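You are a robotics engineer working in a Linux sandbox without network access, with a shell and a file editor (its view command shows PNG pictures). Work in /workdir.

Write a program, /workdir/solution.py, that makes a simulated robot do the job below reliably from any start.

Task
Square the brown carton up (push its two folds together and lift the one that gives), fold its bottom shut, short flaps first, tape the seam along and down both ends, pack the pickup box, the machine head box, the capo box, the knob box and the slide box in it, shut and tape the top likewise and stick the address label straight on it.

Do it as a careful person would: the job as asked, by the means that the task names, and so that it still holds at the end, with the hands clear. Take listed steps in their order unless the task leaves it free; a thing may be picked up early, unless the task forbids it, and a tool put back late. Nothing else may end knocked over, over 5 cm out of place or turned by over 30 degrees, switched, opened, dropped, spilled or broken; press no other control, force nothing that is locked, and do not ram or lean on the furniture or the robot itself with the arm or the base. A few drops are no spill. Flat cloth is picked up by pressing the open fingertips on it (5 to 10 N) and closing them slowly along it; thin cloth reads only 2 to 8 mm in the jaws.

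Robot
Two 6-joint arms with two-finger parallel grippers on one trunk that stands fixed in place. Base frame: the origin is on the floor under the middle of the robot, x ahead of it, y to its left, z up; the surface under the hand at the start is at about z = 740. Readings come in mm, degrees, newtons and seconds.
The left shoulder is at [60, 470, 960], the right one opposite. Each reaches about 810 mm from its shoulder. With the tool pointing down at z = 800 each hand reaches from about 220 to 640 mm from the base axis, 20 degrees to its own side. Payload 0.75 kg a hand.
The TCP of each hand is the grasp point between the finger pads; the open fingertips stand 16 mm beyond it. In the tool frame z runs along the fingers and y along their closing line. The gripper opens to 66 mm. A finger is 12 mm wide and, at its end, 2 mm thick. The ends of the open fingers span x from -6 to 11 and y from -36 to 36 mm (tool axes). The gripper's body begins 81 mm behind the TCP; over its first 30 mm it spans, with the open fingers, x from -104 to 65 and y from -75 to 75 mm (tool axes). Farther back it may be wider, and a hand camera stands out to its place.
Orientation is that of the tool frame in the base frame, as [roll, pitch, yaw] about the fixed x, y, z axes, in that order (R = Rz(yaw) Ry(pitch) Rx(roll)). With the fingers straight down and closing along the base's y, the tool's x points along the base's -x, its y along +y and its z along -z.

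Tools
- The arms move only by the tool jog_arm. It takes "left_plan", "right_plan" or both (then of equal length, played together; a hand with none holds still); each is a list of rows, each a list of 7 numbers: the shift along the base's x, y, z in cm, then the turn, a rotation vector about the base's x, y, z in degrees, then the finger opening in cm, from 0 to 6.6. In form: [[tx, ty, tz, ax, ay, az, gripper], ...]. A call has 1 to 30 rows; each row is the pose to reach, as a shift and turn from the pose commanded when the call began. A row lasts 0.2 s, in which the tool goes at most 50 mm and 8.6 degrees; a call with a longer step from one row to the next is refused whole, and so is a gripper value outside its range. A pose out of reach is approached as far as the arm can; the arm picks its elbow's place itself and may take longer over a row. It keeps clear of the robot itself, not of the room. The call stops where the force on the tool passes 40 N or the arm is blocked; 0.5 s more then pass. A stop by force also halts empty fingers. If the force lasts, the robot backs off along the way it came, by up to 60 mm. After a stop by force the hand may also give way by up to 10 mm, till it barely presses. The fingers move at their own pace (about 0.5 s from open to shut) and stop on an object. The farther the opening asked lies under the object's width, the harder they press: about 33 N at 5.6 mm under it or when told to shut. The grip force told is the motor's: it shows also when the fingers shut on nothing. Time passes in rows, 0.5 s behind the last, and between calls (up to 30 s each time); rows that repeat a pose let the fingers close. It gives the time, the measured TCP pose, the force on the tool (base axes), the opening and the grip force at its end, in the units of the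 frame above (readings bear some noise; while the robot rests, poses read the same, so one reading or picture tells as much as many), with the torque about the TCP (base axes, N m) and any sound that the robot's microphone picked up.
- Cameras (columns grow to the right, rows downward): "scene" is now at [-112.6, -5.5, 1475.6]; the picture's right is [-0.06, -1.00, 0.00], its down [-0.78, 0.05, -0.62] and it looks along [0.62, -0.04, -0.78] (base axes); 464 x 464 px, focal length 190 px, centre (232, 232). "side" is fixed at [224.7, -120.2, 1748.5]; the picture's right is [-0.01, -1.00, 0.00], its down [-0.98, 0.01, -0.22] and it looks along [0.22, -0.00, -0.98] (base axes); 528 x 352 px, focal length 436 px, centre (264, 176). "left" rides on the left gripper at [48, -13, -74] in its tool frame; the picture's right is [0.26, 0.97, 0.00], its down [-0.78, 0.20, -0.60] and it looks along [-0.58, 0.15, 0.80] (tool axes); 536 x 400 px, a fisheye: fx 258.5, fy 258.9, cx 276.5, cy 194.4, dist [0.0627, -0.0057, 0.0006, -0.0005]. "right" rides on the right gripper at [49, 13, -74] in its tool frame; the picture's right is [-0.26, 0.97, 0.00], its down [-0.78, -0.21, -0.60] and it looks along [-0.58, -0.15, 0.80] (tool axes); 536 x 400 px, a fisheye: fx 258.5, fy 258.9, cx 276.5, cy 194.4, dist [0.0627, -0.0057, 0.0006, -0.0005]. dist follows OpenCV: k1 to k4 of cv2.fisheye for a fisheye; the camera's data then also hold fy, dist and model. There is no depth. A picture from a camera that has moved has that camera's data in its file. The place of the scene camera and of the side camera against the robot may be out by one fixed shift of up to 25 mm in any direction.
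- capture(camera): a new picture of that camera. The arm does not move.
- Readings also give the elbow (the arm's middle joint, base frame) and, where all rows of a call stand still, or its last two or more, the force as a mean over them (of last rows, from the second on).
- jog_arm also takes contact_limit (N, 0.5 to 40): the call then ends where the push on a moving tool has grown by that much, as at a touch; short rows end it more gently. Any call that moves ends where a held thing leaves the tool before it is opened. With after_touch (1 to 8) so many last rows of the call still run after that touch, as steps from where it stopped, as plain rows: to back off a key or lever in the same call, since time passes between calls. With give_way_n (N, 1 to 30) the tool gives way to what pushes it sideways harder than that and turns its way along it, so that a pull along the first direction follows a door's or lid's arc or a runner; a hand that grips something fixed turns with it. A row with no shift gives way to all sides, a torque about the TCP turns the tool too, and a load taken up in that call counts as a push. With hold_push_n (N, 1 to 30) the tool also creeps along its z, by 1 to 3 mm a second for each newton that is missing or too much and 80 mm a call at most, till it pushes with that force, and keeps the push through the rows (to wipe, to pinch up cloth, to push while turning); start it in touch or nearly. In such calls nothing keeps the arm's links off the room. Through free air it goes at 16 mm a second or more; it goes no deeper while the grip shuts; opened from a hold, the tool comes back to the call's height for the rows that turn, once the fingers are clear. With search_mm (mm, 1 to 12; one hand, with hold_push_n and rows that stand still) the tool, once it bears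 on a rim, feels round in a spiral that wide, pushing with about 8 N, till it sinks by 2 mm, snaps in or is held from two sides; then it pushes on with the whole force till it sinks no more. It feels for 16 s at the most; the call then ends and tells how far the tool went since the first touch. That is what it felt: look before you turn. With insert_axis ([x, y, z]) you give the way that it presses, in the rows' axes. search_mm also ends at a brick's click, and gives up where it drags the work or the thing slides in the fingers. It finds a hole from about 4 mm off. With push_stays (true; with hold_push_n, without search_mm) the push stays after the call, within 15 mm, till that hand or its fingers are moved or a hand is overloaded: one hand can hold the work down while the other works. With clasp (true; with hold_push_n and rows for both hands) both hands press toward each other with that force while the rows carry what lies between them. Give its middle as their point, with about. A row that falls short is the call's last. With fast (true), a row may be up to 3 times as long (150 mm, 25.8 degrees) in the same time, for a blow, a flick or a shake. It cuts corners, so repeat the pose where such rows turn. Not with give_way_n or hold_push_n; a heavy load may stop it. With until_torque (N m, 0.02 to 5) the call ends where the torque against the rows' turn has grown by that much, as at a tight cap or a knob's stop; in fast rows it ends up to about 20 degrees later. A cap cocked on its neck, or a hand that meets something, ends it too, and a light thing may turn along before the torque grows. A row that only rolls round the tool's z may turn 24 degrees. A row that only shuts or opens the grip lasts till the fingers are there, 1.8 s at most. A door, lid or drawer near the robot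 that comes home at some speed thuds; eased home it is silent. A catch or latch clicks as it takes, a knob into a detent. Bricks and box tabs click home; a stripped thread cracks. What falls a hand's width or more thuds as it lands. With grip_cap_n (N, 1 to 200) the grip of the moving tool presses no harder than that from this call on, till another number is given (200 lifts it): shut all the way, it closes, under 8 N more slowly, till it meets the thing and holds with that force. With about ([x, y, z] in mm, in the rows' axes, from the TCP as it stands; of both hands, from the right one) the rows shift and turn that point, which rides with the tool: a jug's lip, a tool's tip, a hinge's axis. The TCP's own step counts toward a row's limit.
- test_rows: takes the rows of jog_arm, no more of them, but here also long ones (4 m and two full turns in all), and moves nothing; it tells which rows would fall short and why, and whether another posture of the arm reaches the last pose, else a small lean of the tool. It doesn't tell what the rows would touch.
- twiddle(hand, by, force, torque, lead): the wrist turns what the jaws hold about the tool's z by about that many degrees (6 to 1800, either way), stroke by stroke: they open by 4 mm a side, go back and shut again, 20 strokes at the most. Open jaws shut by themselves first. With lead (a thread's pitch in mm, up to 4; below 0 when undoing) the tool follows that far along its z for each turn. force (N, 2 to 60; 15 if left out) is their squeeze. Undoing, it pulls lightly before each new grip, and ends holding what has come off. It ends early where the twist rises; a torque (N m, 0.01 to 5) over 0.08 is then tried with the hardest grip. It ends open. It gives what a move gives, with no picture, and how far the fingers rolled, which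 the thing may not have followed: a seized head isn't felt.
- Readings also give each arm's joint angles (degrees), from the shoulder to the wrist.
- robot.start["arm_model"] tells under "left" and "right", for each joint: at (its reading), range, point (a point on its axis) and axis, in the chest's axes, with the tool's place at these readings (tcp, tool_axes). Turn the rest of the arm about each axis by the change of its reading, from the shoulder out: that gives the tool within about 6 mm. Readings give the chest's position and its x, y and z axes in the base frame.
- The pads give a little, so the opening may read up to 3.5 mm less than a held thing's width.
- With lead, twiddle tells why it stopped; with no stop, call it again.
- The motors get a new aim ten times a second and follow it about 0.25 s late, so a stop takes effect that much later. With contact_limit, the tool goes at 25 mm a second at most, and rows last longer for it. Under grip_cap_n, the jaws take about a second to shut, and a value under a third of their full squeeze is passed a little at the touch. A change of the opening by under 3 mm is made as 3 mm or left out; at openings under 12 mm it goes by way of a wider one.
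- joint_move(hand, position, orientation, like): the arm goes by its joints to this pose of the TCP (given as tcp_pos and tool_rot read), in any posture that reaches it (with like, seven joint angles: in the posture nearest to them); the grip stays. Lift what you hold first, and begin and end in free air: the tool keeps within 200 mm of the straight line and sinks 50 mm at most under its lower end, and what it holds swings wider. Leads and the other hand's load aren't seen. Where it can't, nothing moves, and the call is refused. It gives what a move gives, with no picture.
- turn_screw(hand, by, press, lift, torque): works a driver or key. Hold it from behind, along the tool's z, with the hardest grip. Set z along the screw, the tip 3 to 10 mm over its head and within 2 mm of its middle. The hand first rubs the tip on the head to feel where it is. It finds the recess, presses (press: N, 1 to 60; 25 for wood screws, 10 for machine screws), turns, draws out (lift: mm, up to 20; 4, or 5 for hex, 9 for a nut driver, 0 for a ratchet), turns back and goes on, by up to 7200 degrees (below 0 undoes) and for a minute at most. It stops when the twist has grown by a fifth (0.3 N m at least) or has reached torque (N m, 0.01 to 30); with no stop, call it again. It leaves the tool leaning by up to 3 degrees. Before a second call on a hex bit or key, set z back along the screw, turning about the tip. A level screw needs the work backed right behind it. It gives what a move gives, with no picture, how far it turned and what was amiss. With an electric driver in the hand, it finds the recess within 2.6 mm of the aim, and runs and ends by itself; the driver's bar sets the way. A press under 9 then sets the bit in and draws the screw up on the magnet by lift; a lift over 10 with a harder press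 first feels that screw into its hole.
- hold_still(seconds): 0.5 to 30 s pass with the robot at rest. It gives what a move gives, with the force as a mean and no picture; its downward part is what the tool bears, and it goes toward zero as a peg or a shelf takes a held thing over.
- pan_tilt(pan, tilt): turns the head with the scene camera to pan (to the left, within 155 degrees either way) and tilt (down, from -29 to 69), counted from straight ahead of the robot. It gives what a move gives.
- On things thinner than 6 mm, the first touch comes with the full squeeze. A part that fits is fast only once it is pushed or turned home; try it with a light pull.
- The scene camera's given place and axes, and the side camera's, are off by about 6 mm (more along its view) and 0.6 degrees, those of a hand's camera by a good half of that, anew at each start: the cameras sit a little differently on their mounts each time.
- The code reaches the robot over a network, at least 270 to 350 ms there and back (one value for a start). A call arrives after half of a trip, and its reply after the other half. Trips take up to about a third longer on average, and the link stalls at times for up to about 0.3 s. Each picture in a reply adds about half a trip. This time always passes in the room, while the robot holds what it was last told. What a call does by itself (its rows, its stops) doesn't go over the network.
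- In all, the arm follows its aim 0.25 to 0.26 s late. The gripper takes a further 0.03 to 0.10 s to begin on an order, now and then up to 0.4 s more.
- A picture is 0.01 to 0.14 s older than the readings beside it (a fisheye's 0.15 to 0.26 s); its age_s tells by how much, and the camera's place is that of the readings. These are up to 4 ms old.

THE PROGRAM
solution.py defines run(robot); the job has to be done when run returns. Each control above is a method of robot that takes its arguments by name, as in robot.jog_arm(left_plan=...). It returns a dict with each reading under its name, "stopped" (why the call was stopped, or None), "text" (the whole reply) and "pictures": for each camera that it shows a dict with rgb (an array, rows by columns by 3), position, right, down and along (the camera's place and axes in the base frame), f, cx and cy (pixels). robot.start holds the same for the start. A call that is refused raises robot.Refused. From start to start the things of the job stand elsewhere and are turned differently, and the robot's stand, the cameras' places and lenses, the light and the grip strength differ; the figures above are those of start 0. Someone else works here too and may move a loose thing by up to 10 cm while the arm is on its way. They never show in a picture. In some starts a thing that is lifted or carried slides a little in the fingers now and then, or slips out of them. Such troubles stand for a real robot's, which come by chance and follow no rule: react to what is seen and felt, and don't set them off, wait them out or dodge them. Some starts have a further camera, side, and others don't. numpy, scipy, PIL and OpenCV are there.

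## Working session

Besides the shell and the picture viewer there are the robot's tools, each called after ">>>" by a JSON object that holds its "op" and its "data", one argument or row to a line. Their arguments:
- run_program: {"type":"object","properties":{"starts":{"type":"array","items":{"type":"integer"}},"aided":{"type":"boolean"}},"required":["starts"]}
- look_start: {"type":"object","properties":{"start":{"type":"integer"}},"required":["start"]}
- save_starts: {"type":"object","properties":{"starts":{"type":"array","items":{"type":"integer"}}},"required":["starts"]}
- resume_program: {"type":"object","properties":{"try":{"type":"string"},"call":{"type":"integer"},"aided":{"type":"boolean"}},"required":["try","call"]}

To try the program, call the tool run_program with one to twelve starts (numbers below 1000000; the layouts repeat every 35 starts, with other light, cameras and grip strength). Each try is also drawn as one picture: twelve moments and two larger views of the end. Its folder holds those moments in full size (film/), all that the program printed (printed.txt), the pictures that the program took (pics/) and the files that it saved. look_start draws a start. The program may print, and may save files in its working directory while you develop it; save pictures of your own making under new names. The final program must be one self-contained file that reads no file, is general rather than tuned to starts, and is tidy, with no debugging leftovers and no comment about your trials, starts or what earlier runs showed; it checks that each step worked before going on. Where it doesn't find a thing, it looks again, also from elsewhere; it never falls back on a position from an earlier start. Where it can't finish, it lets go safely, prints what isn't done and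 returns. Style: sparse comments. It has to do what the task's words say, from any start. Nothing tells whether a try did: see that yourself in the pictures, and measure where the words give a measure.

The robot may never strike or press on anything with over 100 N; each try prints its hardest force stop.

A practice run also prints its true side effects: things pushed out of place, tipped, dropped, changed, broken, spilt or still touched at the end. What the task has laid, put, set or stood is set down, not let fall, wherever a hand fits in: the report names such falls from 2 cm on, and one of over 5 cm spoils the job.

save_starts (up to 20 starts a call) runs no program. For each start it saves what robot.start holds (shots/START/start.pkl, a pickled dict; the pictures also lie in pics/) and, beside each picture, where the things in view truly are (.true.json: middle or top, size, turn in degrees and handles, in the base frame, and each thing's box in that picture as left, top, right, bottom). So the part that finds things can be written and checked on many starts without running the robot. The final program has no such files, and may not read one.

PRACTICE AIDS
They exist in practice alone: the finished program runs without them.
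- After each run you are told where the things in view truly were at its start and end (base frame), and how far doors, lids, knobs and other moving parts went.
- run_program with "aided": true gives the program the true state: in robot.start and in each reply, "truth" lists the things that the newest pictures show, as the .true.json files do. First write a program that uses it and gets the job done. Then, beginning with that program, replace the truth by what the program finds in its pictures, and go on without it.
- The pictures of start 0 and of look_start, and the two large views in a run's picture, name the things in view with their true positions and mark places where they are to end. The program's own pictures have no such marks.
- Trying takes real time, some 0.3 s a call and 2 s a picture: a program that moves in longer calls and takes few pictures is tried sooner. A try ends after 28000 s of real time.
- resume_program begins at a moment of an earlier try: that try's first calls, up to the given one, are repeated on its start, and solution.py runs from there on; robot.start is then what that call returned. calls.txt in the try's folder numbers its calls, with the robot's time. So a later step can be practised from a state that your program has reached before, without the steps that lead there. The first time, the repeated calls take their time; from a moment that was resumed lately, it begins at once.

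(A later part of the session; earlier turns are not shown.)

```bash
cd /workdir; cat runs/089_start7/log.txt | /tmp/f 200 | sed -n '/===== *2/,$p' | head -90
```

```text
===== 2 square the carton up t 437.3 call 245
 see carton #249 317/0 [ 439.7 -200.8] -95 L skew 2(None) flaps [-0. 0. -0. -0.]([None, -0.0, None, 0.0]) err[-0.2 -8.8] -1.3
begin approach left 6.1 [14] 30 [ 49.7 47.5 71.6 30. 28.6 -144.5]
 see carton #257 295/0 [ 439.4 -201.] -95 L skew 2(2.0) flaps [-0. 0. -0. -0.]([0.0, None, 0.1, 0.0]) err[-0.5 -9. ] -1.1
begin approach left 4.9 [14] 30 [ 49.8 47.4 71.7 29.9 28.4 -144.2]
felt #263 l e[1.3 0.8 5.3] F[-7.9 -8.6 10. ] w0 | C[441, -193, 742] yaw-94 lw=2 
stop #265 l e[1.8 1.4 4.9] F[-9.4 -7.2 8.7] w0 | C[440, -200, 742] yaw-94 lw=2 
begin approach right 0.7 [1] 3 [ -29.3 27.8 112.4 47. 67.2 -143.5]
 see carton #270 239/3 [ 438. -209.1] -95 L skew 2(2.0) flaps [-0. 0. -0. -0.]([0.0, -0.0, 0.1, None]) err[-0.9 -8.1] -0.6
begin approach right 5.4 [1] 3 [ -30.2 28.6 110.8 46. 68.4 -143.6]
felt #273 r e[ 0.4 -0.3 5.9] F[-0. -8.4 17.9] w66 | C[439, -201, 742] yaw-94 lw=2 
touch #274 l e[1.6 4.1 4.5] F[-5. -1.3 3.4] w0 r e[8.8 3. 3.4] F[7.7 3.6 0. ] w66 | C[442, -200, 742] yaw-95 lw=2 
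lifted #276 l e[-5.3 13.7 4.7] F[-6. 1.9 6.7] w0 r e[4.4 0.3 1.8] F[ 5.1 2.7 -1.7] w66 | C[451, -194, 742] yaw-96 lw=42.6 
swung #277 l e[-4.2 8.1 3.7] F[ 2.4 6.7 -2.9] w0 r e[1.5 0.2 2.1] F[ 2.1 0.6 -2.3] w66 | C[448, -194, 743] yaw-94 lw=85.8 
begin approach right 1.5 [0] 6 [-30.9 22.3 109.2 50.9 82. -49.7]
 see carton #285 235/2 [ 445.7 -204.2] -95 L skew 25(25.2) flaps [-0. 0. -0. -0.]([0.0, -0.0, 0.1, None]) err[-0.2 -9.1] -0.7
begin approach right 0.0 [0] 6 [-30.6 24.5 108.2 51.3 80.9 -50.4]
arc #289 l e[-3.8 6.8 7.1] F[-4.3 2.1 -3.2] w0 r e[4.5 3.7 7.9] F[ 7.6 -3. 3.9] w46 | C[449, -196, 743] yaw-94 tilt1 lw=89.9 
cradled #292 l e[-5.3 7.8 7. ] F[-2.1 2. -1.4] w0 r e[-0.9 4.9 15.1] F[ 2.7 -3.6 19.8] w46 | C[451, -195, 742] yaw-94 lw=89.5 
begin approach left 2.6 [1] 9 [ 63. 26.2 114.3 25.9 -28.5 -26.5]
 see carton #302 175/8 [ 449.9 -203.6] -95 L skew 89(89.7) flaps [ 3. -2. -2. 1.]([0.0, -0.0, 0.1, 0.0]) err[-0. -8.5] -1.3
begin approach left 2.5 [0] 9 [ 65.2 27.4 112. 40.7 -31. -36.2]
firm #304 r e[-2.5 5.2 17.6] F[ 2.3 -0.7 20.8] w46 | C[451, -195, 742] yaw-94 lw=91.3 
creased #306 l e[ 4.1 -7.7 -4.7] F[-5.4 -8. 3. ] w0 r e[-2.1 6.4 17.7] F[ 2.2 -0.3 20.7] w46 | C[458, -194, 742] yaw-97 lbf=87.9 lw=90.5 
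TEXT 308 stopped in row 4 (right hand): the held thing left the tool; the commanded pose is now the measured one
STOP stopped in row 4 (right hand): the held thing left the tool; the commanded pose is now the measured one []
RESYNC right True [ -3.4 2.2 -10.5]
 see carton #317 274/13 [ 449. -208.5] -99 L skew 84(83.5) flaps [49. -2. -2. -3.]([44.6, -0.0, None, 0.5])
CHECKPOINT 3 317
===== 3 stand it bottom up t 565.3 call 317
 see carton #321 272/20 [ 448.8 -208.9] -99 L skew 84(83.5) flaps [48. -2. -2. -3.]([44.6, -0.0, None, 0.5])
swerve [0 0 0] 0
begin swing right 3.1 [5] 16 [ 79.8 43.1 98. -63.5 106. 52.9]
upended #330 r e[-0.5 0.7 -2.7] F[-1.3 0.5 3.7] w2 | C[311, -219, 872] yaw-51 tilt90 fbf=-3 lbf=44.4 lw=83.7 
 see carton #338 141/5 [ 380.3 -182.4 922. ] -52 S skew 84(83.7) flaps [46. -1. -4. 2.]([44.4, -0.0, -3.0, 0.6]) err[-1.2 -7.6] -1.1
CHECKPOINT 4 338
===== 4 fold the bottom shut t 603.9 call 338
 see carton #342 143/6 [ 380.4 -182.5 922. ] -52 S skew 84(83.7) flaps [46. -1. -4. 2.]([44.4, -0.0, -3.0, 0.6]) err[-1.1 -7.7] -1.1
begin fold_short_and_near left 1.0 [0] 6 [ 69.8 13.8 89.5 -22.9 40.2 -68.2]
begin fold_short_and_near right 1.6 [0] 2 [ 27.6 25.1 58.7 3.1 94.4 -12.2]
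short flaps #348 l e[ 3.2 -1.3 7.1] F[-2.2 0.2 4.9] w66 r e[ 7. -0.1 4.8] F[3.7 1. 8.9] w66 | C[324, -234, 871] yaw-46 tilt90 bbf=-1.6 fbf=-1.5 lbf=79.1 lw=87.5 rbf=84.4 
wedge #349 l e[ 2.6 -0. 1.7] F[-4.4 -0.1 2.5] w66 r e[10.6 2.3 6.7] F[6.1 0.5 9.1] w64 | C[327, -232, 872] yaw-45 tilt90 bbf=-1.5 fbf=-1.5 lbf=86.5 lw=87.6 rbf=96.8 
begin fold_short_and_near left 2.1 [2] 12 [ 88. 34.3 64.2 -45.5 46.2 50. ]
 see carton #355 67/10 [ 382.3 -182.6 922. ] -46 S skew 88(87.6) flaps [88. 86. -3. -0.]([89.3, 100.5, -1.5, -1.5]) err[ 0.3 -9.5] -0.8
begin fold_far left 0.6 [5] 12 [ 87.1 36.7 59.8 -40.9 44.8 42.9]
near flap #358 l e[ -1.2 -18.4 26.7] F[ 2.7 -7.7 14.9] w66 r e[5.9 1.2 0.6] F[2.9 3.2 4.2] w64 | C[325, -214, 871] yaw-53 tilt90 bbf=-1.4 btf=2.3 fbf=67.6 lbf=88.6 lw=91.3 rbf=100.9 
 see carton #363 136/3 [ 417.8 -153.7 922. ] -59 S skew 90(89.9) flaps [86. 83. 30. -2.]([84.7, 84.7, 29.4, -1.3]) err[-0.1 -9.9] -0.4
begin fold_far right 0.3 [0] 5 [37.6 33.7 48.3 16.7 75.2 4.5]
far flap #366 l e[ -3.2 -12. -5.7] F[-0.6 -1.6 2.1] w66 r e[1.2 3.4 9.3] F[2.8 1.7 9.9] w0 | C[327, -196, 871] yaw-69 tilt90 bbf=90 fbf=30.6 ftf=1.8 lbf=89.8 lw=88.4 rbf=89.8 
 see carton #374 177/9 [ 410.5 -174.3 922. ] -71 S skew 89(88.3) flaps [89. 90. 31. 45.]([87.5, 88.2, 30.6, 44.8]) err[-0.1 -9.5] -0.6
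begin clasp left 8.5 [25] 30 [46.5 27.3 95.2 70.1 40.6 17.9]
begin clasp right 1.2 [0] 30 [ -0.9 27.3 91.1 49.3 84. -36.3]
clasp0 #378 l e[-2.7 1.3 -4. ] F[-14.2 -2.9 2.3] w0 r e[6.9 1.3 1.4] F[ 9.5 5.4 -0.1] w0 | C[335, -195, 871] yaw-69 tilt90 bbf=44.8 lbf=87.5 lw=88.4 rbf=88.2 
clasp1 #379 l e[-3.7 1.8 -4.1] F[-17.4 -3. 2.9] w0 r e[9.1 1.4 1.4] F[11.2 4.2 0.1] w0 | C[335, -195, 871] yaw-69 tilt90 bbf=44.8 lbf=87.5 lw=88.4 rbf=88.2 
clasp2 #380 l e[-2. -3.7 -3.9] F[-0.5 -1.2 -2.6] w0 r e[10.2 0.8 -1.7] F[ 5.4 -3.7 -0.1] w0 | C[314, -229, 878] yaw-50 tilt90 bbf=44.8 lbf=87.4 lw=88.4 rbf=88.2 
clasp3 #381 l e[-1.5 -4.9 -3.9] F[-7.4 -2.6 2.8] w0 r e[10.2 0.9 -1.1] F[8.9 4.4 2.4] w0 | C[313, -230, 871] yaw-50 tilt90 bbf=44.8 lbf=87.4 lw=88.4 rbf=88.2 
eased #382 l e[-0.7 -0.9 -2. ] F[-0.6 0.6 1.2] w0 r e[ 1.1 0.2 -0.9] F[-0.6 -3. 0.8] w0 | C[313, -230, 871] yaw-50 tilt90 bbf=44.8 lbf=87.4 lw=88.4 rbf=88.1 
let go #383 l e[-0.5 0.4 0. ] F[ 4.8 0.2 -2.1] w0 r e[ 0.3 -0.7 -0.9] F[-3.1 -5.9 -0.5] w0 | C[313, -230, 871] yaw-50 tilt90 bbf=44.8 fbf=30.6 lbf=87.4 lw=88.4 rbf=88.1 
 see carton #389 159/2 [ 375.9 -187.8 922. ] -50 S skew 89(88.4) flaps [88. 83. 31. 45.]([87.4, 88.1, 30.6, 44.8]) err[-1.3 -9.4] -0.4
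begin fold_far left 2.0 [2] 12 [ 85.8 32.1 65.6 135.5 -41.3 -131.4]
near flap #392 l e[-0.7 -2.7 -2.6] F[ 1.3 -0.6 1. ] w66 r e[-2.9 -2.1 0.5] F[1.8 1.7 0.2] w66 | C[340, -188, 871] yaw-63 tilt90 bbf=44.3 fbf=32.3.5 lbf=86.7 lw=88.9 rbf=87.6 
 see carton #397 142/8 [ 411.7 -161.9 922. ] -63 S skew 89(88.9) flaps [89. 71. 34. 44.]([86.7, 87.6, 32.3, 44.3]) err[-1.1 -9.4] -0.1
begin fold_far right 1.9 [0] 5 [38.1 19.5 71.4 15.8 65.6 6.7]
far flap #400 l e[-1.3 -2.7 -7.3] F[-2. 1.4 0.5] w66 r e[0.3 4. 9. ] F[ 2.6 0.6 12.9] w0 | C[341, -187, 871] yaw-63 tilt90 bbf=90.3 fbf=32 ftf=-1.2 lbf=90 lw=88.6 rbf=90 
 see carton #409 173/9 [ 411.7 -161.5 922. ] -63 S skew 89(88.5) flaps [90. 88. 33. 48.]([87.3, 88.2, 32.0, 48.2]) err[-1.2 -9.7] -0.3
begin clasp left 3.9 [18] 30 [ 68.3 21.1 105.9 -92.2 23.9 -27.5]
begin clasp right 1.2 [0] 30 [ 2.5 34.3 78.9 47.6 90.2 -35.1]
clasp0 #416 l e[-2.7 -0.4 -4.5] F[-13. -0.3 2.7] w0 r e[7.2 0.1 1.3] F[ 9.3 5.3 -0.9] w0 | C[341, -190, 871] yaw-63 tilt90 bbf=48.2 lbf=87.3 lw=88.5 rbf=88.2 
clasp1 #417 l e[-3.3 -0.5 -4.5] F[-16.9 -0.6 3.4] w0 r e[ 9.5 -0.3 1.5] F[10.9 4.8 0.3] w0 | C[342, -191, 871] yaw-63 tilt90 bbf=48.2 lbf=87.3 lw=88.5 rbf=88.2 
clasp2 #418 l e[-4.4 -4.1 -6.9] F[-10.6 0.7 0.8] w0 r e[ 8.4 -0.6 -2.6] F[ 3.7 -5. 0.3] w0 | C[314, -225, 878] yaw-51 tilt91 bbf=48.2 lbf=87.2 lw=88.6 rbf=88.2 
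clasp3 #419 l e[-3.3 -5.9 -5.2] F[-8.9 -1.6 2.6] w0 r e[ 9.2 -0. -0.9] F[9.6 2.1 2.4] w0 | C[314, -227, 871] yaw-51 tilt90 bbf=48.2 lbf=87.2 lw=88.6 rbf=88.1 
eased #420 l e[-2.1 -1.2 -4.2] F[-0.9 0.4 1.2] w0 r e[ 0.1 -1.7 -3.4] F[ 1.6 5.6 -1. ] w0 | C[314, -227, 871] yaw-51 tilt90 bbf=48.2 lbf=87.2 lw=88.6 rbf=88.1 
let go #421 l e[-0. -0.9 0.8] F[ 5.2 -1.2 -1.9] w0 r e[ 0.6 -0.8 -1.8] F[-3.1 -6.2 0.9] w0 | C[314, -227, 871] yaw-51 tilt90 bbf=48.2 fbf=32 lbf=87.2 lw=88.6 rbf=88.1 
 see carton #427 159/2 [ 377.1 -185.3 922. ] -51 S skew 89(88.6) flaps [91. 82. 33. 49.]([87.2, 88.1, 32.0, 48.2]) err[-0.9 -9. ] -0.2
begin fold_far left 1.9 [0] 12 [ 84.1 33.4 59.5 -33.1 53.5 37.1]
near flap #429 l e[ 0.9 -3.3 15.6] F[-1.3 -2.4 11.7] w66 r e[-1.4 -2.3 -0.4] F[1.9 0.6 0.2] w66 | C[343, -191, 871] yaw-63 tilt90 bbf=47.9 fbf=32.4 ftf=-1.7 lbf=86.5 lw=89.1 rbf=87.7 
 see carton #434 148/11 [ 414.2 -163.8 922. ] -63 S skew 89(89.1) flaps [90. 87. 33. 48.]([86.4, 87.7, 32.0, 47.9]) err[-1.6 -9.4] -0.1
begin fold_far right 1.9 [0] 5 [37.8 18.8 72.3 16. 65.3 6.2]
far flap #437 l e[ 1.7 -2.1 15. ] F[-2.3 -0.5 10.3] w66 r e[-0.2 2.5 8.8] F[ 1.4 1.1 13.7] w0 | C[344, -190, 871] yaw-63 tilt90 bbf=90.3 fbf=31.8 ftf=-2.4 lbf=90 lw=88.7 rbf=90 
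 see carton #445 176/7 [ 414.7 -165. 922. ] -63 S skew 89(88.5) flaps [89. 88. 33. 50.]([87.3, 88.3, 31.8, 49.7]) err[ -1.2 -10.1] -0.2
begin clasp left 3.9 [18] 30 [ 68.1 21.8 104.8 -91.1 23.8 -28.7]
begin clasp right 1.2 [0] 30 [ 2.1 34.8 77.9 47.4 90.8 -35.1]
clasp0 #452 l e[-3.1 2. -1.8] F[-13.4 -0.4 2.5] w0 r e[6.9 1.1 2.9] F[ 7.8 6.1 -0.9] w0 | C[345, -193, 871] yaw-62 tilt90 bbf=49.7 lbf=87.3 lw=88.5 rbf=88.2 
clasp1 #453 l e[-3.6 2.6 -2.3] F[-14.3 -0.2 3.1] w0 r e[9. 1.1 2.6] F[11.1 4.8 0.7] w0 | C[345, -194, 871] yaw-63 tilt90 bbf=49.7 lbf=87.3 lw=88.6 rbf=88.2 
clasp2 #454 l e[-3.9 -1. -2. ] F[-11.9 0.3 0.2] w0 r e[ 9.3 0.1 -1.2] F[ 4.1 -3.2 0. ] w0 | C[315, -226, 878] yaw-51 tilt90 bbf=49.7 lbf=87.2 lw=88.6 rbf=88.2 
clasp3 #455 l e[-3.3 -4. -2.7] F[-9.7 -2.8 2.7] w0 r e[ 9.3 0.1 -1.1] F[7.8 1.3 3.3] w0 | C[314, -228, 871] yaw-51 tilt90 bbf=49.7 lbf=87.2 lw=88.6 rbf=88.2 
eased #456 l e[-3.8 1.8 -3.8] F[-3. 0.4 0.8] w0 r e[ 1. -0.4 -0.6] F[-1.3 -0.3 -0.1] w0 | C[314, -228, 871] yaw-51 tilt90 bbf=49.7 lbf=87.2 lw=88.6 rbf=88.2 
let go #457 l e[-1.9 -0.4 3.6] F[ 4.8 -1.1 -2.3] w0 r e[ 0.2 -0.8 -0.6] F[-3.9 -5.8 -1.1] w0 | C[314, -228, 871] yaw-51 tilt90 bbf=49.7 fbf=31.8 lbf=87.2 lw=88.6 rbf=88.2 
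 see carton #463 158/4 [ 377.5 -186. 922. ] -51 S skew 89(88.6) flaps [89. 82. 32. 50.]([87.2, 88.2, 31.8, 49.7]) err[-0.5 -8.8] -0.3
begin fold_far left 1.9 [0] 12 [ 84.1 33.6 59.2 -33. 53.5 37. ]
```

```bash
cd /workdir; cat dev/plans.py
```

```text
# ---------------------------------------------------------------- plans: ways to do a move, each a list of legs

def inside(frame, plans):
    return [[[frame @ pose for pose in leg] for leg in plan] for plan in plans]


def around(pose, xs, ys, turns):
    """Places near a pose, as (cost, pose)."""
    return [(np.hypot(x, y) / 3 + abs(yaw), place(*(pose.p + V(x, y, 0)), pose.yaw + yaw)) for x, y, yaw in product(xs, ys, turns)]


def stop_plans(flat):
    """Shut fingers stand on the table against the carton's left fold."""
    def plan(y, lean, head, roll):
        at = lambda s, z, lean: resting(V(s - LONG, y, z), pointing(head, lean, roll), 0)
        return [[at(-16, 70, lean), at(-16, 14, lean)], [at(-16, -6, lean), at(7, -6, lean)], [at(4, -5, 41)],
                [at(-25, 15, 38), at(-25, 75, 38)]]
    return inside(flat, [plan(y, lean, head, roll) for y, lean in ((-8, 32), (-8, 41), (-22, 41))
                         for head in (0, 12, 24, -12, -24) for roll in (90, -90)])


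def prise_plans(flat, squeeze):
    """Open fingers push the right fold in and lift it."""
    def plan(lean):
        at = lambda x, z: resting(V(x, 0, z), pointing(180, lean), 66)
        end = LONG + 2 * WIDE
        arc = lambda skew, more: at(LONG + 2 * WIDE * cosd(skew) - more, 2 * WIDE * sind(skew) - 6)
        return [[at(end + 16, 70), at(end + 16, 14)], [at(end + 16, -4), at(end - 18, -4)],
                [at(end - squeeze + 8, 12), at(end - squeeze, 26), arc(18, squeeze), arc(30, squeeze - 12), arc(42, 20)],
                [arc(skew, 14) for skew in (56, 70, 85)], [arc(60, 0), arc(40, -10), arc(30, -40)]]
    return inside(flat, [plan(lean) for lean in (49, 45, 53)])


def cradle_plans(tube, skew):
    """Open fingers take the upper right edge, bring it upright and bear down on it."""
    def plan(head, roll):
        def at(angle, deep, down=0.0):
            R = pointing(180 + head, min(55, 90 - angle / 2), roll)
            return tip(V(LONG + 163 * cosd(angle), 0, CARD + 163 * sind(angle) - down) + R[:, 2] * deep, R)
        arc = [at(angle, 24, max(0, angle - 50) * 0.15) for angle in np.linspace(min(skew + 8, 88), 90, 5)]
        return [[at(skew, -30) + EZ * 50, at(skew, -25)], [at(skew, 15), *arc], [arc[-1] + V(6, 0, -12)],
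                [arc[-1] + V(x, 0, z) for x, z in ((12, 1), (24, 13), (66, 44))]]
    return inside(tube, [plan(head, roll) for head in (0, 8, -8) for roll in (90, -90)])


def crease_plans(tube):
    """Shut fingers fold the left short flap in, which then keeps the tube square. They slide down it, which steadies the tube."""
    def plan(head, lean):
        R = pointing(head, lean)
        at = lambda a, r=55, z=92: tip(V(-LONG + r * sind(a) - 7 * cosd(a), 4 - HIGH / 2 - r * cosd(a) - 7 * sind(a), z), R)
        fold = [at(-15), at(10), at(35), at(60, 57, 88), at(80, 62, 80), at(105, 66, 70)]
        return [[at(-25) + V(-35, 0, 60), at(-25) - EX * 15], fold, [at(80, 62, 80), at(40), at(5), at(-25) + V(-35, 0, 60)]]
    return inside(tube, [plan(head, lean) for lean in (68, 64, 60) for head in (55, 48, 63)])


def swing_way(carton, goal, swerve=np.zeros(3)):
    """The carton's middle on its way, just clear of the table, till its rim is at a goal."""
    start, end = (rim @ Pose((0, 0, -HIGH / 2)) for rim in (carton.rim, goal))
    corners = start.inv() @ carton.faces().reshape(-1, 3)
    level = lambda pose: Pose(V(*pose.p[:2], TABLE + 17 - (corners @ pose.R[2]).min()) + swerve, pose.R)
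    return [start, start + EZ * 25, *(level(start.toward(end, t)) for t in (0.25, 0.5, 0.75)), end + EZ * 24, end + EZ * 10, end]


def swing_plans(carton, goal, swerve=np.zeros(3)):
    """Pinch the carton's upper or far long flap and carry it by that."""
    start, *carry, end = swing_way(carton, goal, swerve)

    def plan(slant, side, pitch):
        hold = Pose((WIDE * cosd(carton.skew), WIDE * sind(carton.skew), HIGH / 2 + 50),
                    axes(V(-sind(slant), 0, -cosd(slant)), y=EY * side))
        grip = start @ hold.turned(-EX * pitch, hold.p)
        return [[grip @ Pose((0, 0, -62 / cosd(slant / 1.3)))], [grip], [pose @ hold for pose in carry], [end @ hold],
                [end @ (hold + EZ * 75)]]
    return [plan(slant * side, side, pitch) for pitch in (0, 10) for slant in (0, 18, 30, -16) for side in (1, -1)]


def short_flap_plans(rim):
    """The upper of two open fingers folds the left short flap."""
    def plan(lean, roll):
        at = lambda a: finger(on_flap(0, a, 66 * cosd(lean) - 1, 20, 3), pointing(0, lean, roll), EZ)
        return [[at(-20) + EZ * 70, at(-20)], [at(a) for a in (0, 20, 40, 60, 75, 90)], [at(60), at(20) + V(-30, 0, 25)]]
    return inside(rim, [plan(lean, roll) for lean in (42, 38, 34) for roll in (90, -90)])


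def wedge_plans(rim):
    """Open fingers fold the right short flap, then hold both down from the gap between them."""
    def plan(head, y):
        R = pointing(head, 0)
        at = lambda a: tip(on_flap(1, a, 66, y, 3) - EX * 34, R)
        return [[at(-24) + EZ * 45, at(-24)], [at(a) for a in (0, 20, 40, 60, 75, 90)],
                [tip(V(x, y, z), R) for x, z in ((12, -11), (-14, -13), (-3, -27))], [tip(V(10, y + 10, 95), R)]]
    return inside(rim, [plan(head, 44) for head in (90, -90)])


def near_flap_plans(rim, angle):
    """One of two open fingers folds the near long flap and bears down on it."""
    def plan(head, lean):
        at = lambda a, r, roll: finger(on_flap(2, a, r, -80), Rx(roll) @ pointing(head, lean), EY)
        fold = [at(*key) for key in ((0, 64, 0), (20, 64, 5), (40, 64, 10), (60, 62, 15), (75, 60, 20), (90, 60, 24))]
        return [[at(angle - 28, 64, 0) + V(-45, 0, 25), at(angle - 28, 64, 0)], fold + [fold[-1] - EZ * 17],
                [fold[-1] + V(0, -15, 75)]]
    return inside(rim, [plan(head, lean) for head in (0, -10, 10, -20) for lean in (45, 38, 52)])


def far_flap_plans(rim, angle):
    """Shut fingers draw the far long flap down."""
    def plan(head, lean):
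        R = pointing(head, lean, head - 90)
        at = lambda a: tip(on_flap(3, a, 62, -60, 6), R)
        return [[tip(V(-30, 110 - angle, 100), R), at(angle - 30)], [at(a) for a in (0, 20, 40, 60, 75, 90)] + [at(90) - EZ * 10],
                [at(70), at(35) + EZ * 20, tip(V(20, 70, 110), R)]]
    return inside(rim, [plan(head, lean) for head, lean in ((130, 25), (125, 30), (120, 35), (145, 25), (160, 30))])


def span_plans(rim):
    """Open fingers press both long flaps down across the seam."""
    def plan(head, lean, roll):
        at = lambda z: tip(V(-30, 0, z), pointing(head, lean, roll))
        return [[at(100), at(72)], [at(30), at(-25)], [at(45)]]
    return inside(rim, [plan(head, lean, roll) for roll in (0, 180) for lean in (45, 38, 52) for head in (0, -10, 10)])


def steady_plans(rim):
    """Fingertips bear on the carton's top beside the gun's way."""
    def plan(x, head, lean, roll):
        at = lambda z: tip(V(x, 60, z), pointing(head, lean, roll))
        return [[at(45)], [at(-10)], [at(-26)], [at(60)]]
    return inside(rim, [plan(x, head, lean, roll) for roll in (0, 180, 90, -90) for x in (-60, -30)
                        for head in (-50, -35, -65) for lean in (50, 42)])


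def tape_plans(rim, hold):
    """The roller goes up the right end wall, along the seam and down the left one, the gun tilted as far as may be."""
    def plan(tilt):
        legs = [[(165, 45, 15), (165, -52, 15), (140, -52, 15)], [(96, -52, 15), (96, -34, 15)],
                [(96, -5, 15), (116, 4, 15), (124, 14, 15), (121, 22, 15), (111, 21, 15), (106, 3, 15), (32, 3, 12)],
                [(-40, 3, -12), (-100, 3, -38), (-122, 3, tilt + 7), (-132, 3, tilt), (-122, 0, tilt)],
                [(-112, -4, tilt), (-110, -18, tilt), (-107, -38, tilt)], [(-150, -40, tilt + 5), (-180, 0, -30), (-190, 85, 0)]]
        return [[gun_at(*key) @ hold for key in leg] for leg in legs]
    return inside(rim, [plan(tilt) for tilt in (-67, -63, -58, -52)])


def clasp_way(start, end, quarter):
    """The point between the hands, as they move the carton and turn it by a quarter or not at all."""
    high = TABLE + 166
    heights = [start.p[2] + 18, high - 8, high, high, high, high - 25, end.p[2] + 15] if quarter else [start.p[2] + 8] * 7
    return [Pose(V(*(start.p + (end.p - start.p) * t)[:2], z), Rz(start.yaw + wrap(end.yaw - start.yaw) * t) @ Rx(-quarter * t))
            for t, z in zip((0, 0, 0.1, 0.3, 0.5, 0.7, 0.9, 1, 1), (start.p[2], *heights, end.p[2]))]


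def clasp_plans(arm, start, end, quarter):
    """One hand's part in moving the carton between two hands that press on its end walls."""
    first, *carry, last = clasp_way(start, end, quarter)

    def plan(slant, bias, roll):
        up = Rx(bias + quarter / 2) @ EZ
        R = axes(EX * arm.side * cosd(slant) - up * sind(slant), x=-up) @ Rz(roll)
        hand = lambda off: tip(-EX * arm.side * (LONG + 2 + off + 3 * sind(slant)), R)
        return [[first @ hand(30) + EZ * 40, first @ hand(18)], [first @ hand(-6)], [pose @ hand(-6) for pose in carry],
                [last @ hand(-6)], [last @ hand(25), last @ hand(50) + EZ * 30]]
    return [plan(slant, bias, roll) for bias in (0, 15, -15, 28, -28) for slant in ((46, 52) if quarter else (40, 32, 25))
            for roll in (90, -90)]


def spread_plans(arm, rim, angle):
    """Each hand bends one long flap outward from within."""
    k, heads, leans = (3, (0, -12, 12), (33, 38, 28)) if arm.side > 0 else (2, (90, 105, 120), (22, 30, 15))

    def plan(head, lean, roll):
        at = lambda a: tip(on_flap(k, a, 66, -20, -4), pointing(head, lean, roll))
        return [[at(angle + 13) + EZ * 60, at(angle + 13)], [at(a) for a in (-2, -16, -30, -45)], [at(-25), at(-8) + EZ * 45]]
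    return inside(rim, [plan(head, lean, roll) for roll in (0, 180, 90, -90) for lean in leans for head in heads
                        if roll != 180 or k == 2])


def drag_plans(arm, start, end, xs):
    """Fingertips press on the flat carton and take it along."""
    way = [start.toward(end, t) for t in (0.25, 0.5, 0.75, 1)]

    def plan(spot, head, lean, roll):
        R = pointing(heading((start @ spot + end @ spot) / 2 - arm.shoulder) + head, lean, roll)
        at = lambda frame, z: tip(frame @ spot + EZ * z, R)
        lag = 7 * unit(end @ spot - start @ spot + EZ * 1e-6)
        return [[at(start, 75), at(start, 13)], [at(frame, 13) + lag for frame in way], [at(end, 0), at(end, 75)]]
    return [plan(V(x, y, 9), head, lean, roll) for y in (0, 40) for x in xs
            for lean in (8, 16, 24, 33, 42) for head in (0, 30, -30) for roll in (0, 180)]


def box_holds(size, packing=False):
    """Ways to take a box across its width, the plainest first, as the tool in the box's frame."""
    most = min(16, size[0] / 2 - 18)
    if packing:
        keys = [(lean, 180, -most) for lean in (0, 10, 18)]
    else:
        keys = [(lean, roll, 8 * sind(lean)) for lean in (0, 14, 28, 40) for roll in (0, 180)]
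        keys += [(40, 0, -most / 2), (45, 0, -most / 2), (45, 180, -most / 2), (50, 0, -most / 2), (48, 0, 16 - size[0] / 2)]
    return [place(0, 0, 0, end) @ tip(V(x, 0, size[2] / 2 - 17), pointing(0, lean, roll))
            for lean, roll, x in keys for end in (0, 180)]


def rake_plans(arm, box, size, hook, out):
    """Shut fingers draw a far box against a direction: by the far edge of one end, which also turns it, or by its top."""
    x, y, _ = box.R.T @ out

    def plan(end, head, lean):
        R = pointing(heading(box.p - arm.shoulder) + head, lean)
        point = box @ V(end * (size[0] / 2 - (11 if hook else 18)), np.sign(y) * (size[1] / 2 if hook else 4 * abs(y)), size[2] / 2)
        at = lambda ahead, z: tip(point + out * ahead + EZ * z, R)
        first, depth = (24, -8) if hook else (4, -5)
        return [[at(first, 75), at(first, 20)], [at(first, depth)], [at(first - 68, depth)], [at(first - 62, 70)]]
    ends = [end for end in (-np.sign(x), np.sign(x)) if end * x < 0.3]
    return [plan(end, head, lean) for end in ends for lean in (42, 47, 51, 35, 29, 23) for head in (0, 12, -12, 30)
            if abs(y) > 0.5 or not hook]


def finger_balls(tool, opening):
    points = [(0, side * (opening / 2 + out), z) for side in (1, -1) for out, z in ((2, 10), (7, -8))]
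    return np.column_stack([tool @ np.array(points), [5, 9] * 2])


def over(tool, height, tilt):
    """A pose above another; a tilt on the way keeps the wrist from passing through its straight."""
    return tool.turned(unit(np.cross(EZ, tool.R[:, 2])) * tilt * height / 150, tool.p) + EZ * height


def hoists(gun):
    """The gun tips head down as it rises, its head just over the table, so that its weight can't turn it in the fingers.
    A swing about the head keeps the wrist from passing through its straight."""
    head = V(152, -50, -29)
    return [[gun @ Pose(head + V(-back * draw, 0, z), Rz(swing * min(1, pitch / 22)) @ Ry(pitch)) @ Pose(-head)
             for pitch, back, z in ((0, 0, 4), (10, 0, 5), (22, 12, 5), (40, 40, 5), (60, 90, 5), (62, 110, 55))]
            for swing, draw in ((12, 1), (24, 1), (36, 1), (0, 2.2), (24, 2.2), (-12, 1), (-28, 1))]


def gun_plans(gun):
    """Where the wrist can't roll as far as the handle asks, the fingers take it askew and turn it."""
    def plans(lean, tilt, skew):
        turned, hold = gun.turned(EZ * skew, gun @ HANDLE), Pose(HANDLE, pointing(0, lean, 180))
        return [[[over(turned @ hold, z, tilt) for z in (100, 50)], [turned @ hold + EZ * 2], [pose @ hold for pose in way]]
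                for way in hoists(turned)]
    return sum((plans(lean, tilt, skew) for skew in (0, 8, -8, 16) for lean in (48, 44, 53) for tilt in (0, 20, -20)), [])


def label_holds():
    return [tip(V(17 - LABEL[0] / 2, 0, 0), pointing(0, 63, roll) @ Ry(skew))
            for skew in (0, 15, -15, 30, -30) for roll in (90, -90)]


def label_spot(rim, arm):
    """The label's place on the near long flap, turned as a hand brings it."""
    return rim @ place(0, -WIDE / 2, CARD / 2, 90 - 90 * arm.side)


def peel_plan(label, hold):
    at = lambda back, z: label @ (hold + V(-back, 0, z))
    return [[at(70, 50), at(40, 3)], [at(0, 3)], [at(10, 6), at(60, 20), at(105, 40), at(115, 130)]]


def lay_plan(spot, hold):
    """The drooping label meets the carton with its free end first."""
    at = lambda ahead, z: spot @ (hold + V(ahead, 0, z))
    return [[at(27, 110), at(27, 80)], [at(27, 64), at(18, 50), at(8, 32), at(2, 16), at(0, 6)], [at(-18, 11), at(-50, 16), at(-90, 70)]]


def dab_plans(spot, xs):
    """Shut fingertips press the label down, a strip at a time; a wipe would drag the carton along."""
    def plan(head, lean, roll):
        at = lambda x, z: tip(V(x, 0, z), pointing(head, lean, roll))
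        return [[at(xs[0] + 25, 70), at(xs[0], 25)], [at(x, z) for x in xs for z in (12, -8, 12)][:-1], [at(xs[-1], 70)]]
    return inside(spot, [plan(head, lean, roll) for head in (150, 180, 120) for lean in (30, 20, 40) for roll in (0, 90, -90)])
```

```bash
cd /workdir; for r in 089_start1 089_start5 089_start7 089_start9 089_start10 089_start11 089_start12 089_start15; do echo $r; grep -E "^(near flap|wedge)" runs/$r/log.txt | /tmp/f 210 | head -4; done; cat dev/pic.py; ls runs/089_start7 | head -30; ls runs/089_start7/pics | head -100 | tr '\n' ' '
```

```text
089_start1
wedge #376 l e[2.8 0.9 1.4] F[-1.6 0.5 0.7] w66 r e[7.1 2.1 5.8] F[2.1 1.4 8.9] w63 | C[325, -241, 871] yaw-48 tilt90 bbf=-1.5 fbf=-1.5 lbf=86.2 lw=87.6 rbf=95.3 
near flap #385 l e[ 1.5 -6.3 18.4] F[-1.4 -1.5 12.6] w66 r e[6.9 2.6 4. ] F[3. 0.3 8.3] w65 | C[328, -238, 871] yaw-49 tilt90.7 btf=4.8 fbf=90 lbf=89.7 lw=89 rbf=96.5 
wedge #897 l e[1.7 1.6 0.2] F[-3.5 0.7 0.5] w66 r e[4.8 1. 3.1] F[1.8 0.9 4.5] w64 | C[438, -130, 792] yaw-53 tilt90 bbf=90 fbf=90 ftf=-17.1 lbf=89.7 ltf=92.7 lw=87.6 rbf=89.7 rtf=93.5 
near flap #906 l e[ 3.5 -4.5 18.5] F[-8.9 1.6 12.2] w66 r e[4.7 1.2 1.8] F[1.8 1. 8.3] w64 | C[438, -129, 792] yaw-53 tilt90 bbf=90 btf=90.4 fbf=90 ftf=-17 lbf=89.7 ltf=93.4 lw=87.6 rtf=94.6 
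089_start5
wedge #426 l e[3.3 1.6 2. ] F[-4.7 0.4 1.7] w66 r e[10.3 2.9 6. ] F[5.5 1.3 9.1] w63 | C[325, -238, 872] yaw-48 tilt90 bbf=-1.5 fbf=-1.5 lbf=88.2 lw=87.6 rbf=96.5 
near flap #435 l e[ -0.3 -20.5 35.9] F[ 0.1 -5.7 16.9] w66 r e[ 7.6 1.4 -0.1] F[2.6 3.2 3.3] w64 | C[327, -221, 871] yaw-56 tilt90 bbf=-1.4 btf=3 fbf=45.8 lbf=91.2 lw=92.2 rbf=100.7 
wedge #476 l e[ 0.7 1.3 -2.4] F[-2.8 1. 1.2] w66 r e[5.1 1.7 5.8] F[ 2. 0.9 13.6] w64 | C[320, -236, 871] yaw-51 tilt90 bbf=3.9 fbf=15.3 lbf=93.8 lw=88.4 rbf=91.4 
near flap #484 l e[ 1.1 -4.7 18.6] F[-3. -2.2 11.2] w66 r e[5. 1.2 5.8] F[ 1.9 1.8 12.7] w64 | C[319, -236, 871] yaw-51 tilt90 bbf=3.9 btf=1.9 fbf=90.4 lbf=93.6 lw=88.3 rbf=91.4 
089_start7
wedge #349 l e[ 2.6 -0. 1.7] F[-4.4 -0.1 2.5] w66 r e[10.6 2.3 6.7] F[6.1 0.5 9.1] w64 | C[327, -232, 872] yaw-45 tilt90 bbf=-1.5 fbf=-1.5 lbf=86.5 lw=87.6 rbf=96.8 
near flap #358 l e[ -1.2 -18.4 26.7] F[ 2.7 -7.7 14.9] w66 r e[5.9 1.2 0.6] F[2.9 3.2 4.2] w64 | C[325, -214, 871] yaw-53 tilt90 bbf=-1.4 btf=2.3 fbf=67.6 lbf=88.6 lw=91.3 rbf=100.9 
near flap #392 l e[-0.7 -2.7 -2.6] F[ 1.3 -0.6 1. ] w66 r e[-2.9 -2.1 0.5] F[1.8 1.7 0.2] w66 | C[340, -188, 871] yaw-63 tilt90 bbf=44.3 fbf=32.3.5 lbf=86.7 lw=88.9 rbf=87.6 
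near flap #429 l e[ 0.9 -3.3 15.6] F[-1.3 -2.4 11.7] w66 r e[-1.4 -2.3 -0.4] F[1.9 0.6 0.2] w66 | C[343, -191, 871] yaw-63 tilt90 bbf=47.9 fbf=32.4 ftf=-1.7 lbf=86.5 lw=89.1 rbf=87.7 
089_start9
wedge #396 l e[1.7 0.7 4. ] F[-0.9 -0.2 3. ] w66 r e[7.9 3.2 8.9] F[5.1 0.2 8.5] w63 | C[327, -240, 872] yaw-45 tilt90 bbf=-1.5 fbf=-1.5 lbf=83.9 lw=87.6 rbf=94 
near flap #405 l e[-0.4 -7.2 17.8] F[ 0.1 -2.8 10.8] w66 r e[5.3 2.4 2.3] F[4.5 1.5 1.3] w64 | C[325, -233, 872] yaw-48 tilt90.5 btf=4.1 fbf=90.3 lbf=90 lw=88.7 rbf=99.2 
wedge #1031 l e[3.7 1.2 0.2] F[-5.7 1.4 1.4] w66 r e[8.4 0.8 4.1] F[4.9 3.2 5.9] w63 | C[441, -131, 792] yaw-53 tilt90 bbf=90 fbf=90 ftf=-18.1 lbf=89.7 ltf=91.2 lw=87.6 rbf=89.7 rtf=95.1 
near flap #1040 l e[ 4.6 -7.7 18.4] F[-0.6 -1.9 8.4] w66 r e[ 7. -0.8 0.7] F[2.6 0.7 7.3] w64 | C[439, -131, 792] yaw-53 tilt90 bbf=90 btf=90.5 fbf=90 ftf=-18 ltf=93.3 lw=87.6 rtf=97.7 
089_start10
wedge #514 l e[ 1.9 -0.5 2.7] F[-3.7 -0.5 0.7] w66 r e[ 8.1 -1.4 3.9] F[2.6 3.9 8.2] w62 | C[321, -234, 871] yaw-46 tilt90 bbf=-1.5 fbf=-1.5 lbf=90.3 lw=87.6 rbf=95.3 
near flap #523 l e[ -4.9 -27.4 36.7] F[ 0.2 -10.5 17.8] w66 r e[ 7.1 -2.6 0.3] F[2.5 2. 2.1] w63 | C[324, -220, 871] yaw-54 tilt90 bbf=-1.4 btf=1.9 fbf=30.6 lbf=92.1 lw=92.3 rbf=97.7 
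wedge #589 l e[ 1.9 -1.6 3. ] F[-0.8 -0.6 3.1] w66 r e[7.5 5. 6.8] F[2.9 2.1 8.1] w62 | C[319, -237, 871] yaw-49 tilt90 bbf=1.4 fbf=9.6 lbf=89.9 lw=88.7 rbf=89.6 
near flap #597 l e[ 1.6 -4.7 20.3] F[-2.4 -1.6 12.5] w66 r e[7. 5.7 6.1] F[4.3 1.3 9.4] w62 | C[319, -235, 871] yaw-49 tilt90 bbf=1.8 btf=1.5 fbf=90.3 lbf=90.3 lw=88.5 rbf=90.2 
089_start11
wedge #318 l e[1.6 2.4 3.2] F[-0.2 0.3 2.4] w66 r e[5.9 2.4 5.2] F[2. 2.9 8.8] w64 | C[317, -239, 871] yaw-47 tilt90 bbf=-1.4 fbf=-1.5 lbf=83 lw=87.6 rbf=98.3 
near flap #327 l e[ -0.1 -11.7 20.4] F[ 0.4 -4.4 11. ] w66 r e[ 5.7 0.8 -3.1] F[0.9 0.3 1.4] w65 | C[317, -226, 871] yaw-55 tilt90 bbf=-1.4 btf=6.5 fbf=83.3 lbf=89.2 lw=90.4 rbf=104.1 
089_start12
wedge #378 l e[ 2.2 -0.3 2.4] F[-2.2 0.8 1.3] w66 r e[6. 1.6 6.4] F[3. 0.4 8.9] w64 | C[319, -236, 871] yaw-47 tilt90 bbf=-1.5 fbf=-1.5 lbf=85.5 lw=87.6 rbf=95.5 
near flap #387 l e[ 0.3 -7.1 17.8] F[-1.1 -2.2 11.6] w66 r e[5.2 2.5 4.4] F[1.9 0.7 9.3] w66 | C[323, -231, 871] yaw-50 tilt90 bbf=1.9 btf=6.3 fbf=90.3 lbf=90 lw=89.8 rbf=96.9 
wedge #899 l e[ 1.5 -2.1 1.9] F[-4.3 0.3 2.3] w66 r e[6.4 2. 1.5] F[2.8 1.9 6. ] w63 | C[447, -137, 792] yaw-54 tilt90 bbf=90 fbf=90 ftf=-18.3 lbf=89.7 ltf=89.6 lw=89.3 rbf=89.7 rtf=97.3 
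near flap #920 l e[ 3. -3.1 16.8] F[-6.7 1.8 14. ] w66 r e[-3.7 -0.1 0. ] F[1.1 0.8 1.2] w66 | C[446, -137, 792] yaw-55 tilt90 bbf=90 btf=90.3 fbf=90 ftf=-18.2 ltf=90 lw=89.3 rbf=89.7 rtf=90 
089_start15
wedge #440 l e[0.6 0.7 2.4] F[-1.3 -0. 1.9] w66 r e[5.6 0.2 4.9] F[3.6 1.9 7.8] w63 | C[316, -234, 872] yaw-47 tilt90 bbf=-1.5 fbf=-1.5 lbf=86.6 lw=87.6 rbf=97.5 
near flap #449 l e[-0.6 -9.6 17.9] F[-0.9 -2. 11.3] w66 r e[ 5.8 -1.7 -0.9] F[2.1 0.2 1.7] w64 | C[317, -221, 871] yaw-55 tilt90 bbf=-1.4 btf=3.3 fbf=90.1 lbf=89.8 lw=91 rbf=101 
wedge #992 l e[3.1 2.5 2.3] F[-2.9 0.1 2.4] w66 r e[ 6.5 -0.3 3.8] F[2.9 1.4 5.9] w63 | C[435, -133, 792] yaw-53 tilt90 bbf=90 fbf=90 ftf=-19.2 lbf=89.7 ltf=90.2 lw=87.6 rbf=89.7 rtf=95.5 
near flap #1013 l e[ 3.6 -9.1 17. ] F[-1. -2.6 11.8] w66 r e[-3.1 -1.7 1.3] F[ 1.7 1.3 -0.3] w66 | C[434, -133, 792] yaw-54 tilt90 bbf=90 btf=90 fbf=90 ftf=-19.2 ltf=89.7 lw=87.6 rbf=89.7 rtf=89.7 
# pic.py run out_scale items(n[:cam])...  -> /workdir/v/a.png ; n = call number of capture
import sys,glob,pickle
from PIL import Image
run=sorted(glob.glob('/workdir/runs/'+sys.argv[1]+'*'))[0]; f=open(run+'/looks.pkl','rb'); L=[]
while True:
    try: L.append(pickle.load(f)[:2])
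    except EOFError: break
P=sorted(glob.glob(run+'/pics/*.png'),key=lambda p:(int(p.split('/')[-1].split('_')[0]),p)); P=[p for p in P if not p.split('/')[-1].startswith('000_')]
if __name__=='__main__':
    if len(P)!=len(L): print('counts',len(P),len(L))
    M=dict(zip([l[0] for l in L][::-1],P[::-1])); ims=[]
    for it in sys.argv[2:]:
        n,*crop=it.split(':'); im=Image.open(M[int(n)]).convert('RGB'); print(M[int(n)].split('/')[-1],end=' ')
        if crop: x,y,s=map(int,crop); im=im.crop((x-s,y-s*3//4,x+s,y+s*3//4))
        ims.append(im.resize((480,int(480*im.size[1]/im.size[0])),Image.LANCZOS))
    c=min(3,len(ims)); h=max(i.size[1] for i in ims); m=Image.new('RGB',(480*c,h*((len(ims)+c-1)//c)))
    for i,im in enumerate(ims): m.paste(im,(i%c*480,i//c*h))
    m.save('/workdir/v/a.png')
calls.txt
ck_1.pkl
ck_2.pkl
ck_3.pkl
ck_4.pkl
film
film.png
log.txt
looks.pkl
pics
printed.txt
solution.py
000_left.json 000_left.png 000_right.json 000_right.png 000_scene.json 000_scene.png 000_side.json 000_side.png 004_scene.json 004_scene.png 005_side.json 005_side.png 006_left.json 006_left.png 007_right.json 007_right.png 009_left.json 009_left.png 013_left.json 013_left.png 016_left.json 016_left.png 022_left.json 022_left.png 024_left.json 024_left.png 027_left.json 027_left.png 031_left.json 031_left.png 034_left.json 034_left.png 036_left.json 036_left.png 041_right.json 041_right.png 043_right.json 043_right.png 046_right.json 046_right.png 048_right.json 048_right.png 051_right.json 051_right.png 053_right.json 053_right.png 057_right.json 057_right.png 060_right.json 060_right.png 064_right.json 064_right.png 069_scene.json 069_scene.png 070_side.json 070_side.png 071_left.json 071_left.png 072_right.json 072_right.png 073_scene.json 073_scene.png 074_side.json 074_side.png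 075_left.json 075_left.png 076_right.json 076_right.png 082_scene.json 082_scene.png 083_side.json 083_side.png 084_left.json 084_left.png 089_scene.json 089_scene.png 090_side.json 090_side.png 091_left.json 091_left.png 098_scene.json 098_scene.png 099_side.json 099_side.png 100_left.json 100_left.png 109_scene.json 109_scene.png 110_side.json 110_side.png 111_left.json 111_left.png 112_right.json 112_right.png 117_scene.json 117_scene.png 118_side.json 118_side.png 119_left.json 119_left.png 
```

```bash
cd /workdir; for r in runs/08[2-8]_* runs/08[01]_*; do echo $r; grep -E "^(near flap|wedge)" $r/log.txt | /tmp/f 190 | head -2; done 2>/dev/null | cut -c1-190 | head -60; diff /tmp/job086.py dev/job.py | head -120
```

```text
runs/082_start0
wedge #380 l e[ 0.4 -3.7 9.5] F[-23. 2. 11.1] w64 r e[38. 4.1 18.6] F[24.3 1.9 19.4] w62 | C[330, -253, 883] yaw-49 tilt91 bbf=-2.1 btf=-1.3 fbf=-3.1 lbf=54.9 lw=85.1 
wedge #401 l e[ 1.8 -3.8 8.7] F[-3.6 -0.5 5.4] w66 r e[15. 0.2 9.9] F[ 8.5 1.2 12.3] w62 | C[337, -255, 872] yaw-41 tilt90 bbf=-2.6 fbf=-1.5 lbf=76.5 ltf=1.2 lw=87.5 rbf=97.4 
runs/082_start13
wedge #454 l e[2.4 1.3 2.8] F[-1.8 -0.5 2.7] w66 r e[11.3 1.9 7.8] F[ 5. 0.2 11.5] w63 | C[311, -222, 872] yaw-52 tilt90 bbf=-1.1.9 lbf=85.1 ltf=1.1 lw=87.9 rbf=96.3 
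near flap #463 l e[ 2.1 -2.8 15.8] F[-2.3 -1.3 10.5] w66 r e[7.9 2.5 6.1] F[ 4. 0.5 10.8] w66 | C[311, -217, 871] yaw-54 tilt90 bbf=1.2 btf=4.8 fbf=90.3 lbf=90 lw=89.4 rbf=96.8 
runs/082_start2
runs/082_start26
runs/082_start3
wedge #435 l e[ 1.6 -1.4 12.5] F[-20.2 2.1 9.4] w64 r e[33.1 4.8 17.1] F[21.3 1.1 17.5] w62 | C[333, -255, 881] yaw-48 tilt90 bbf=-1.2.3 fbf=-3.8 lbf=54.8 lw=84.6 
runs/082_start4
runs/082_start6
wedge #519 l e[3.4 0.2 5.2] F[-1.1 0.2 0.6] w66 r e[8.1 2.6 7.2] F[ 3. 2.4 13.6] w64 | C[314, -234, 873] yaw-52 tilt90.4 fbf=-1.5 lbf=82 lw=88 rbf=97.5 
near flap #528 l e[ 1.5 -9. 18.6] F[-0.5 -4.2 12.8] w66 r e[7. 2.4 3.7] F[2.7 0.7 8.3] w66 | C[319, -229, 871] yaw-56 tilt90 bbf=3.9 btf=9.1 fbf=90.1 lbf=89.8 lw=91.7 rbf=97.4 
runs/082_start8
wedge #348 l e[ 2.7 -0.8 3.7] F[-1.1 0.6 0.7] w66 r e[6.8 3.2 5.4] F[ 3.1 0.6 10.9] w64 | C[310, -233, 871] yaw-52 tilt90 bbf=1.2.6 lbf=89.5 lw=88.6 rbf=93.5 
near flap #356 l e[ 1.9 -5.7 21.4] F[-4. -2.2 12.6] w66 r e[5.9 4.3 5. ] F[3.3 1.4 7.9] w64 | C[310, -231, 871] yaw-53 tilt90 bbf=1.6 btf=2.2 fbf=90.3 lbf=90 lw=88.4 rbf=94 
runs/083_start3
runs/084_start13
runs/085_start13
runs/086_start2
runs/087_start13
runs/088_start0
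runs/080_start22
runs/081_start22
473,474c473,480
<         for k, size in ((1, 6), (2, 10), (3, 4)):
<             rig.move({arm: legs[arm][k] for arm in legs}, step=size, swing=4)
---
>         rig.move({arm: legs[arm][1] for arm in legs}, step=3)
>         note(self, 'clasp0', *rig.arms)
>         # Fingertips that press too hard lodge in the card, so the squeeze is set by how far the arms give.
>         inward = {arm: start.R[:, 0] * arm.side for arm in legs}
>         more = (13 - sum((arm.aim.p - arm.now.p) @ inward[arm] for arm in legs)) / 2
>         squeeze = {arm: Pose(arm.aim.R.T @ inward[arm] * more) for arm in legs}
>         for k, size in ((1, 3), (2, 10), (3, 4)):
>             rig.move({arm: [pose @ squeeze[arm] for pose in legs[arm][k]] for arm in legs}, step=size, swing=4)
545,549c551,552
<         if carton.flaps[0] > 25:
<             rig.move({left: [first[1][1] + EZ * 50] + first[1][2:]}, step=8)
<             rig.move({right: second[0][1:] + second[1]}, step=8)
<         else:
<             rig.move({left: first[0][1:] + first[1], right: second[0][1:] + second[1]}, step=8)
---
>         way = [first[1][1] + EZ * 50] * 2 + first[1][2:] if carton.flaps[0] > 25 else first[0][1:] + first[1]
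>         self.together({left: way, right: second[0][1:] + second[1]}, step=8)
730c733
<         roll(off, 8)
---
>         roll(off, 6)
```

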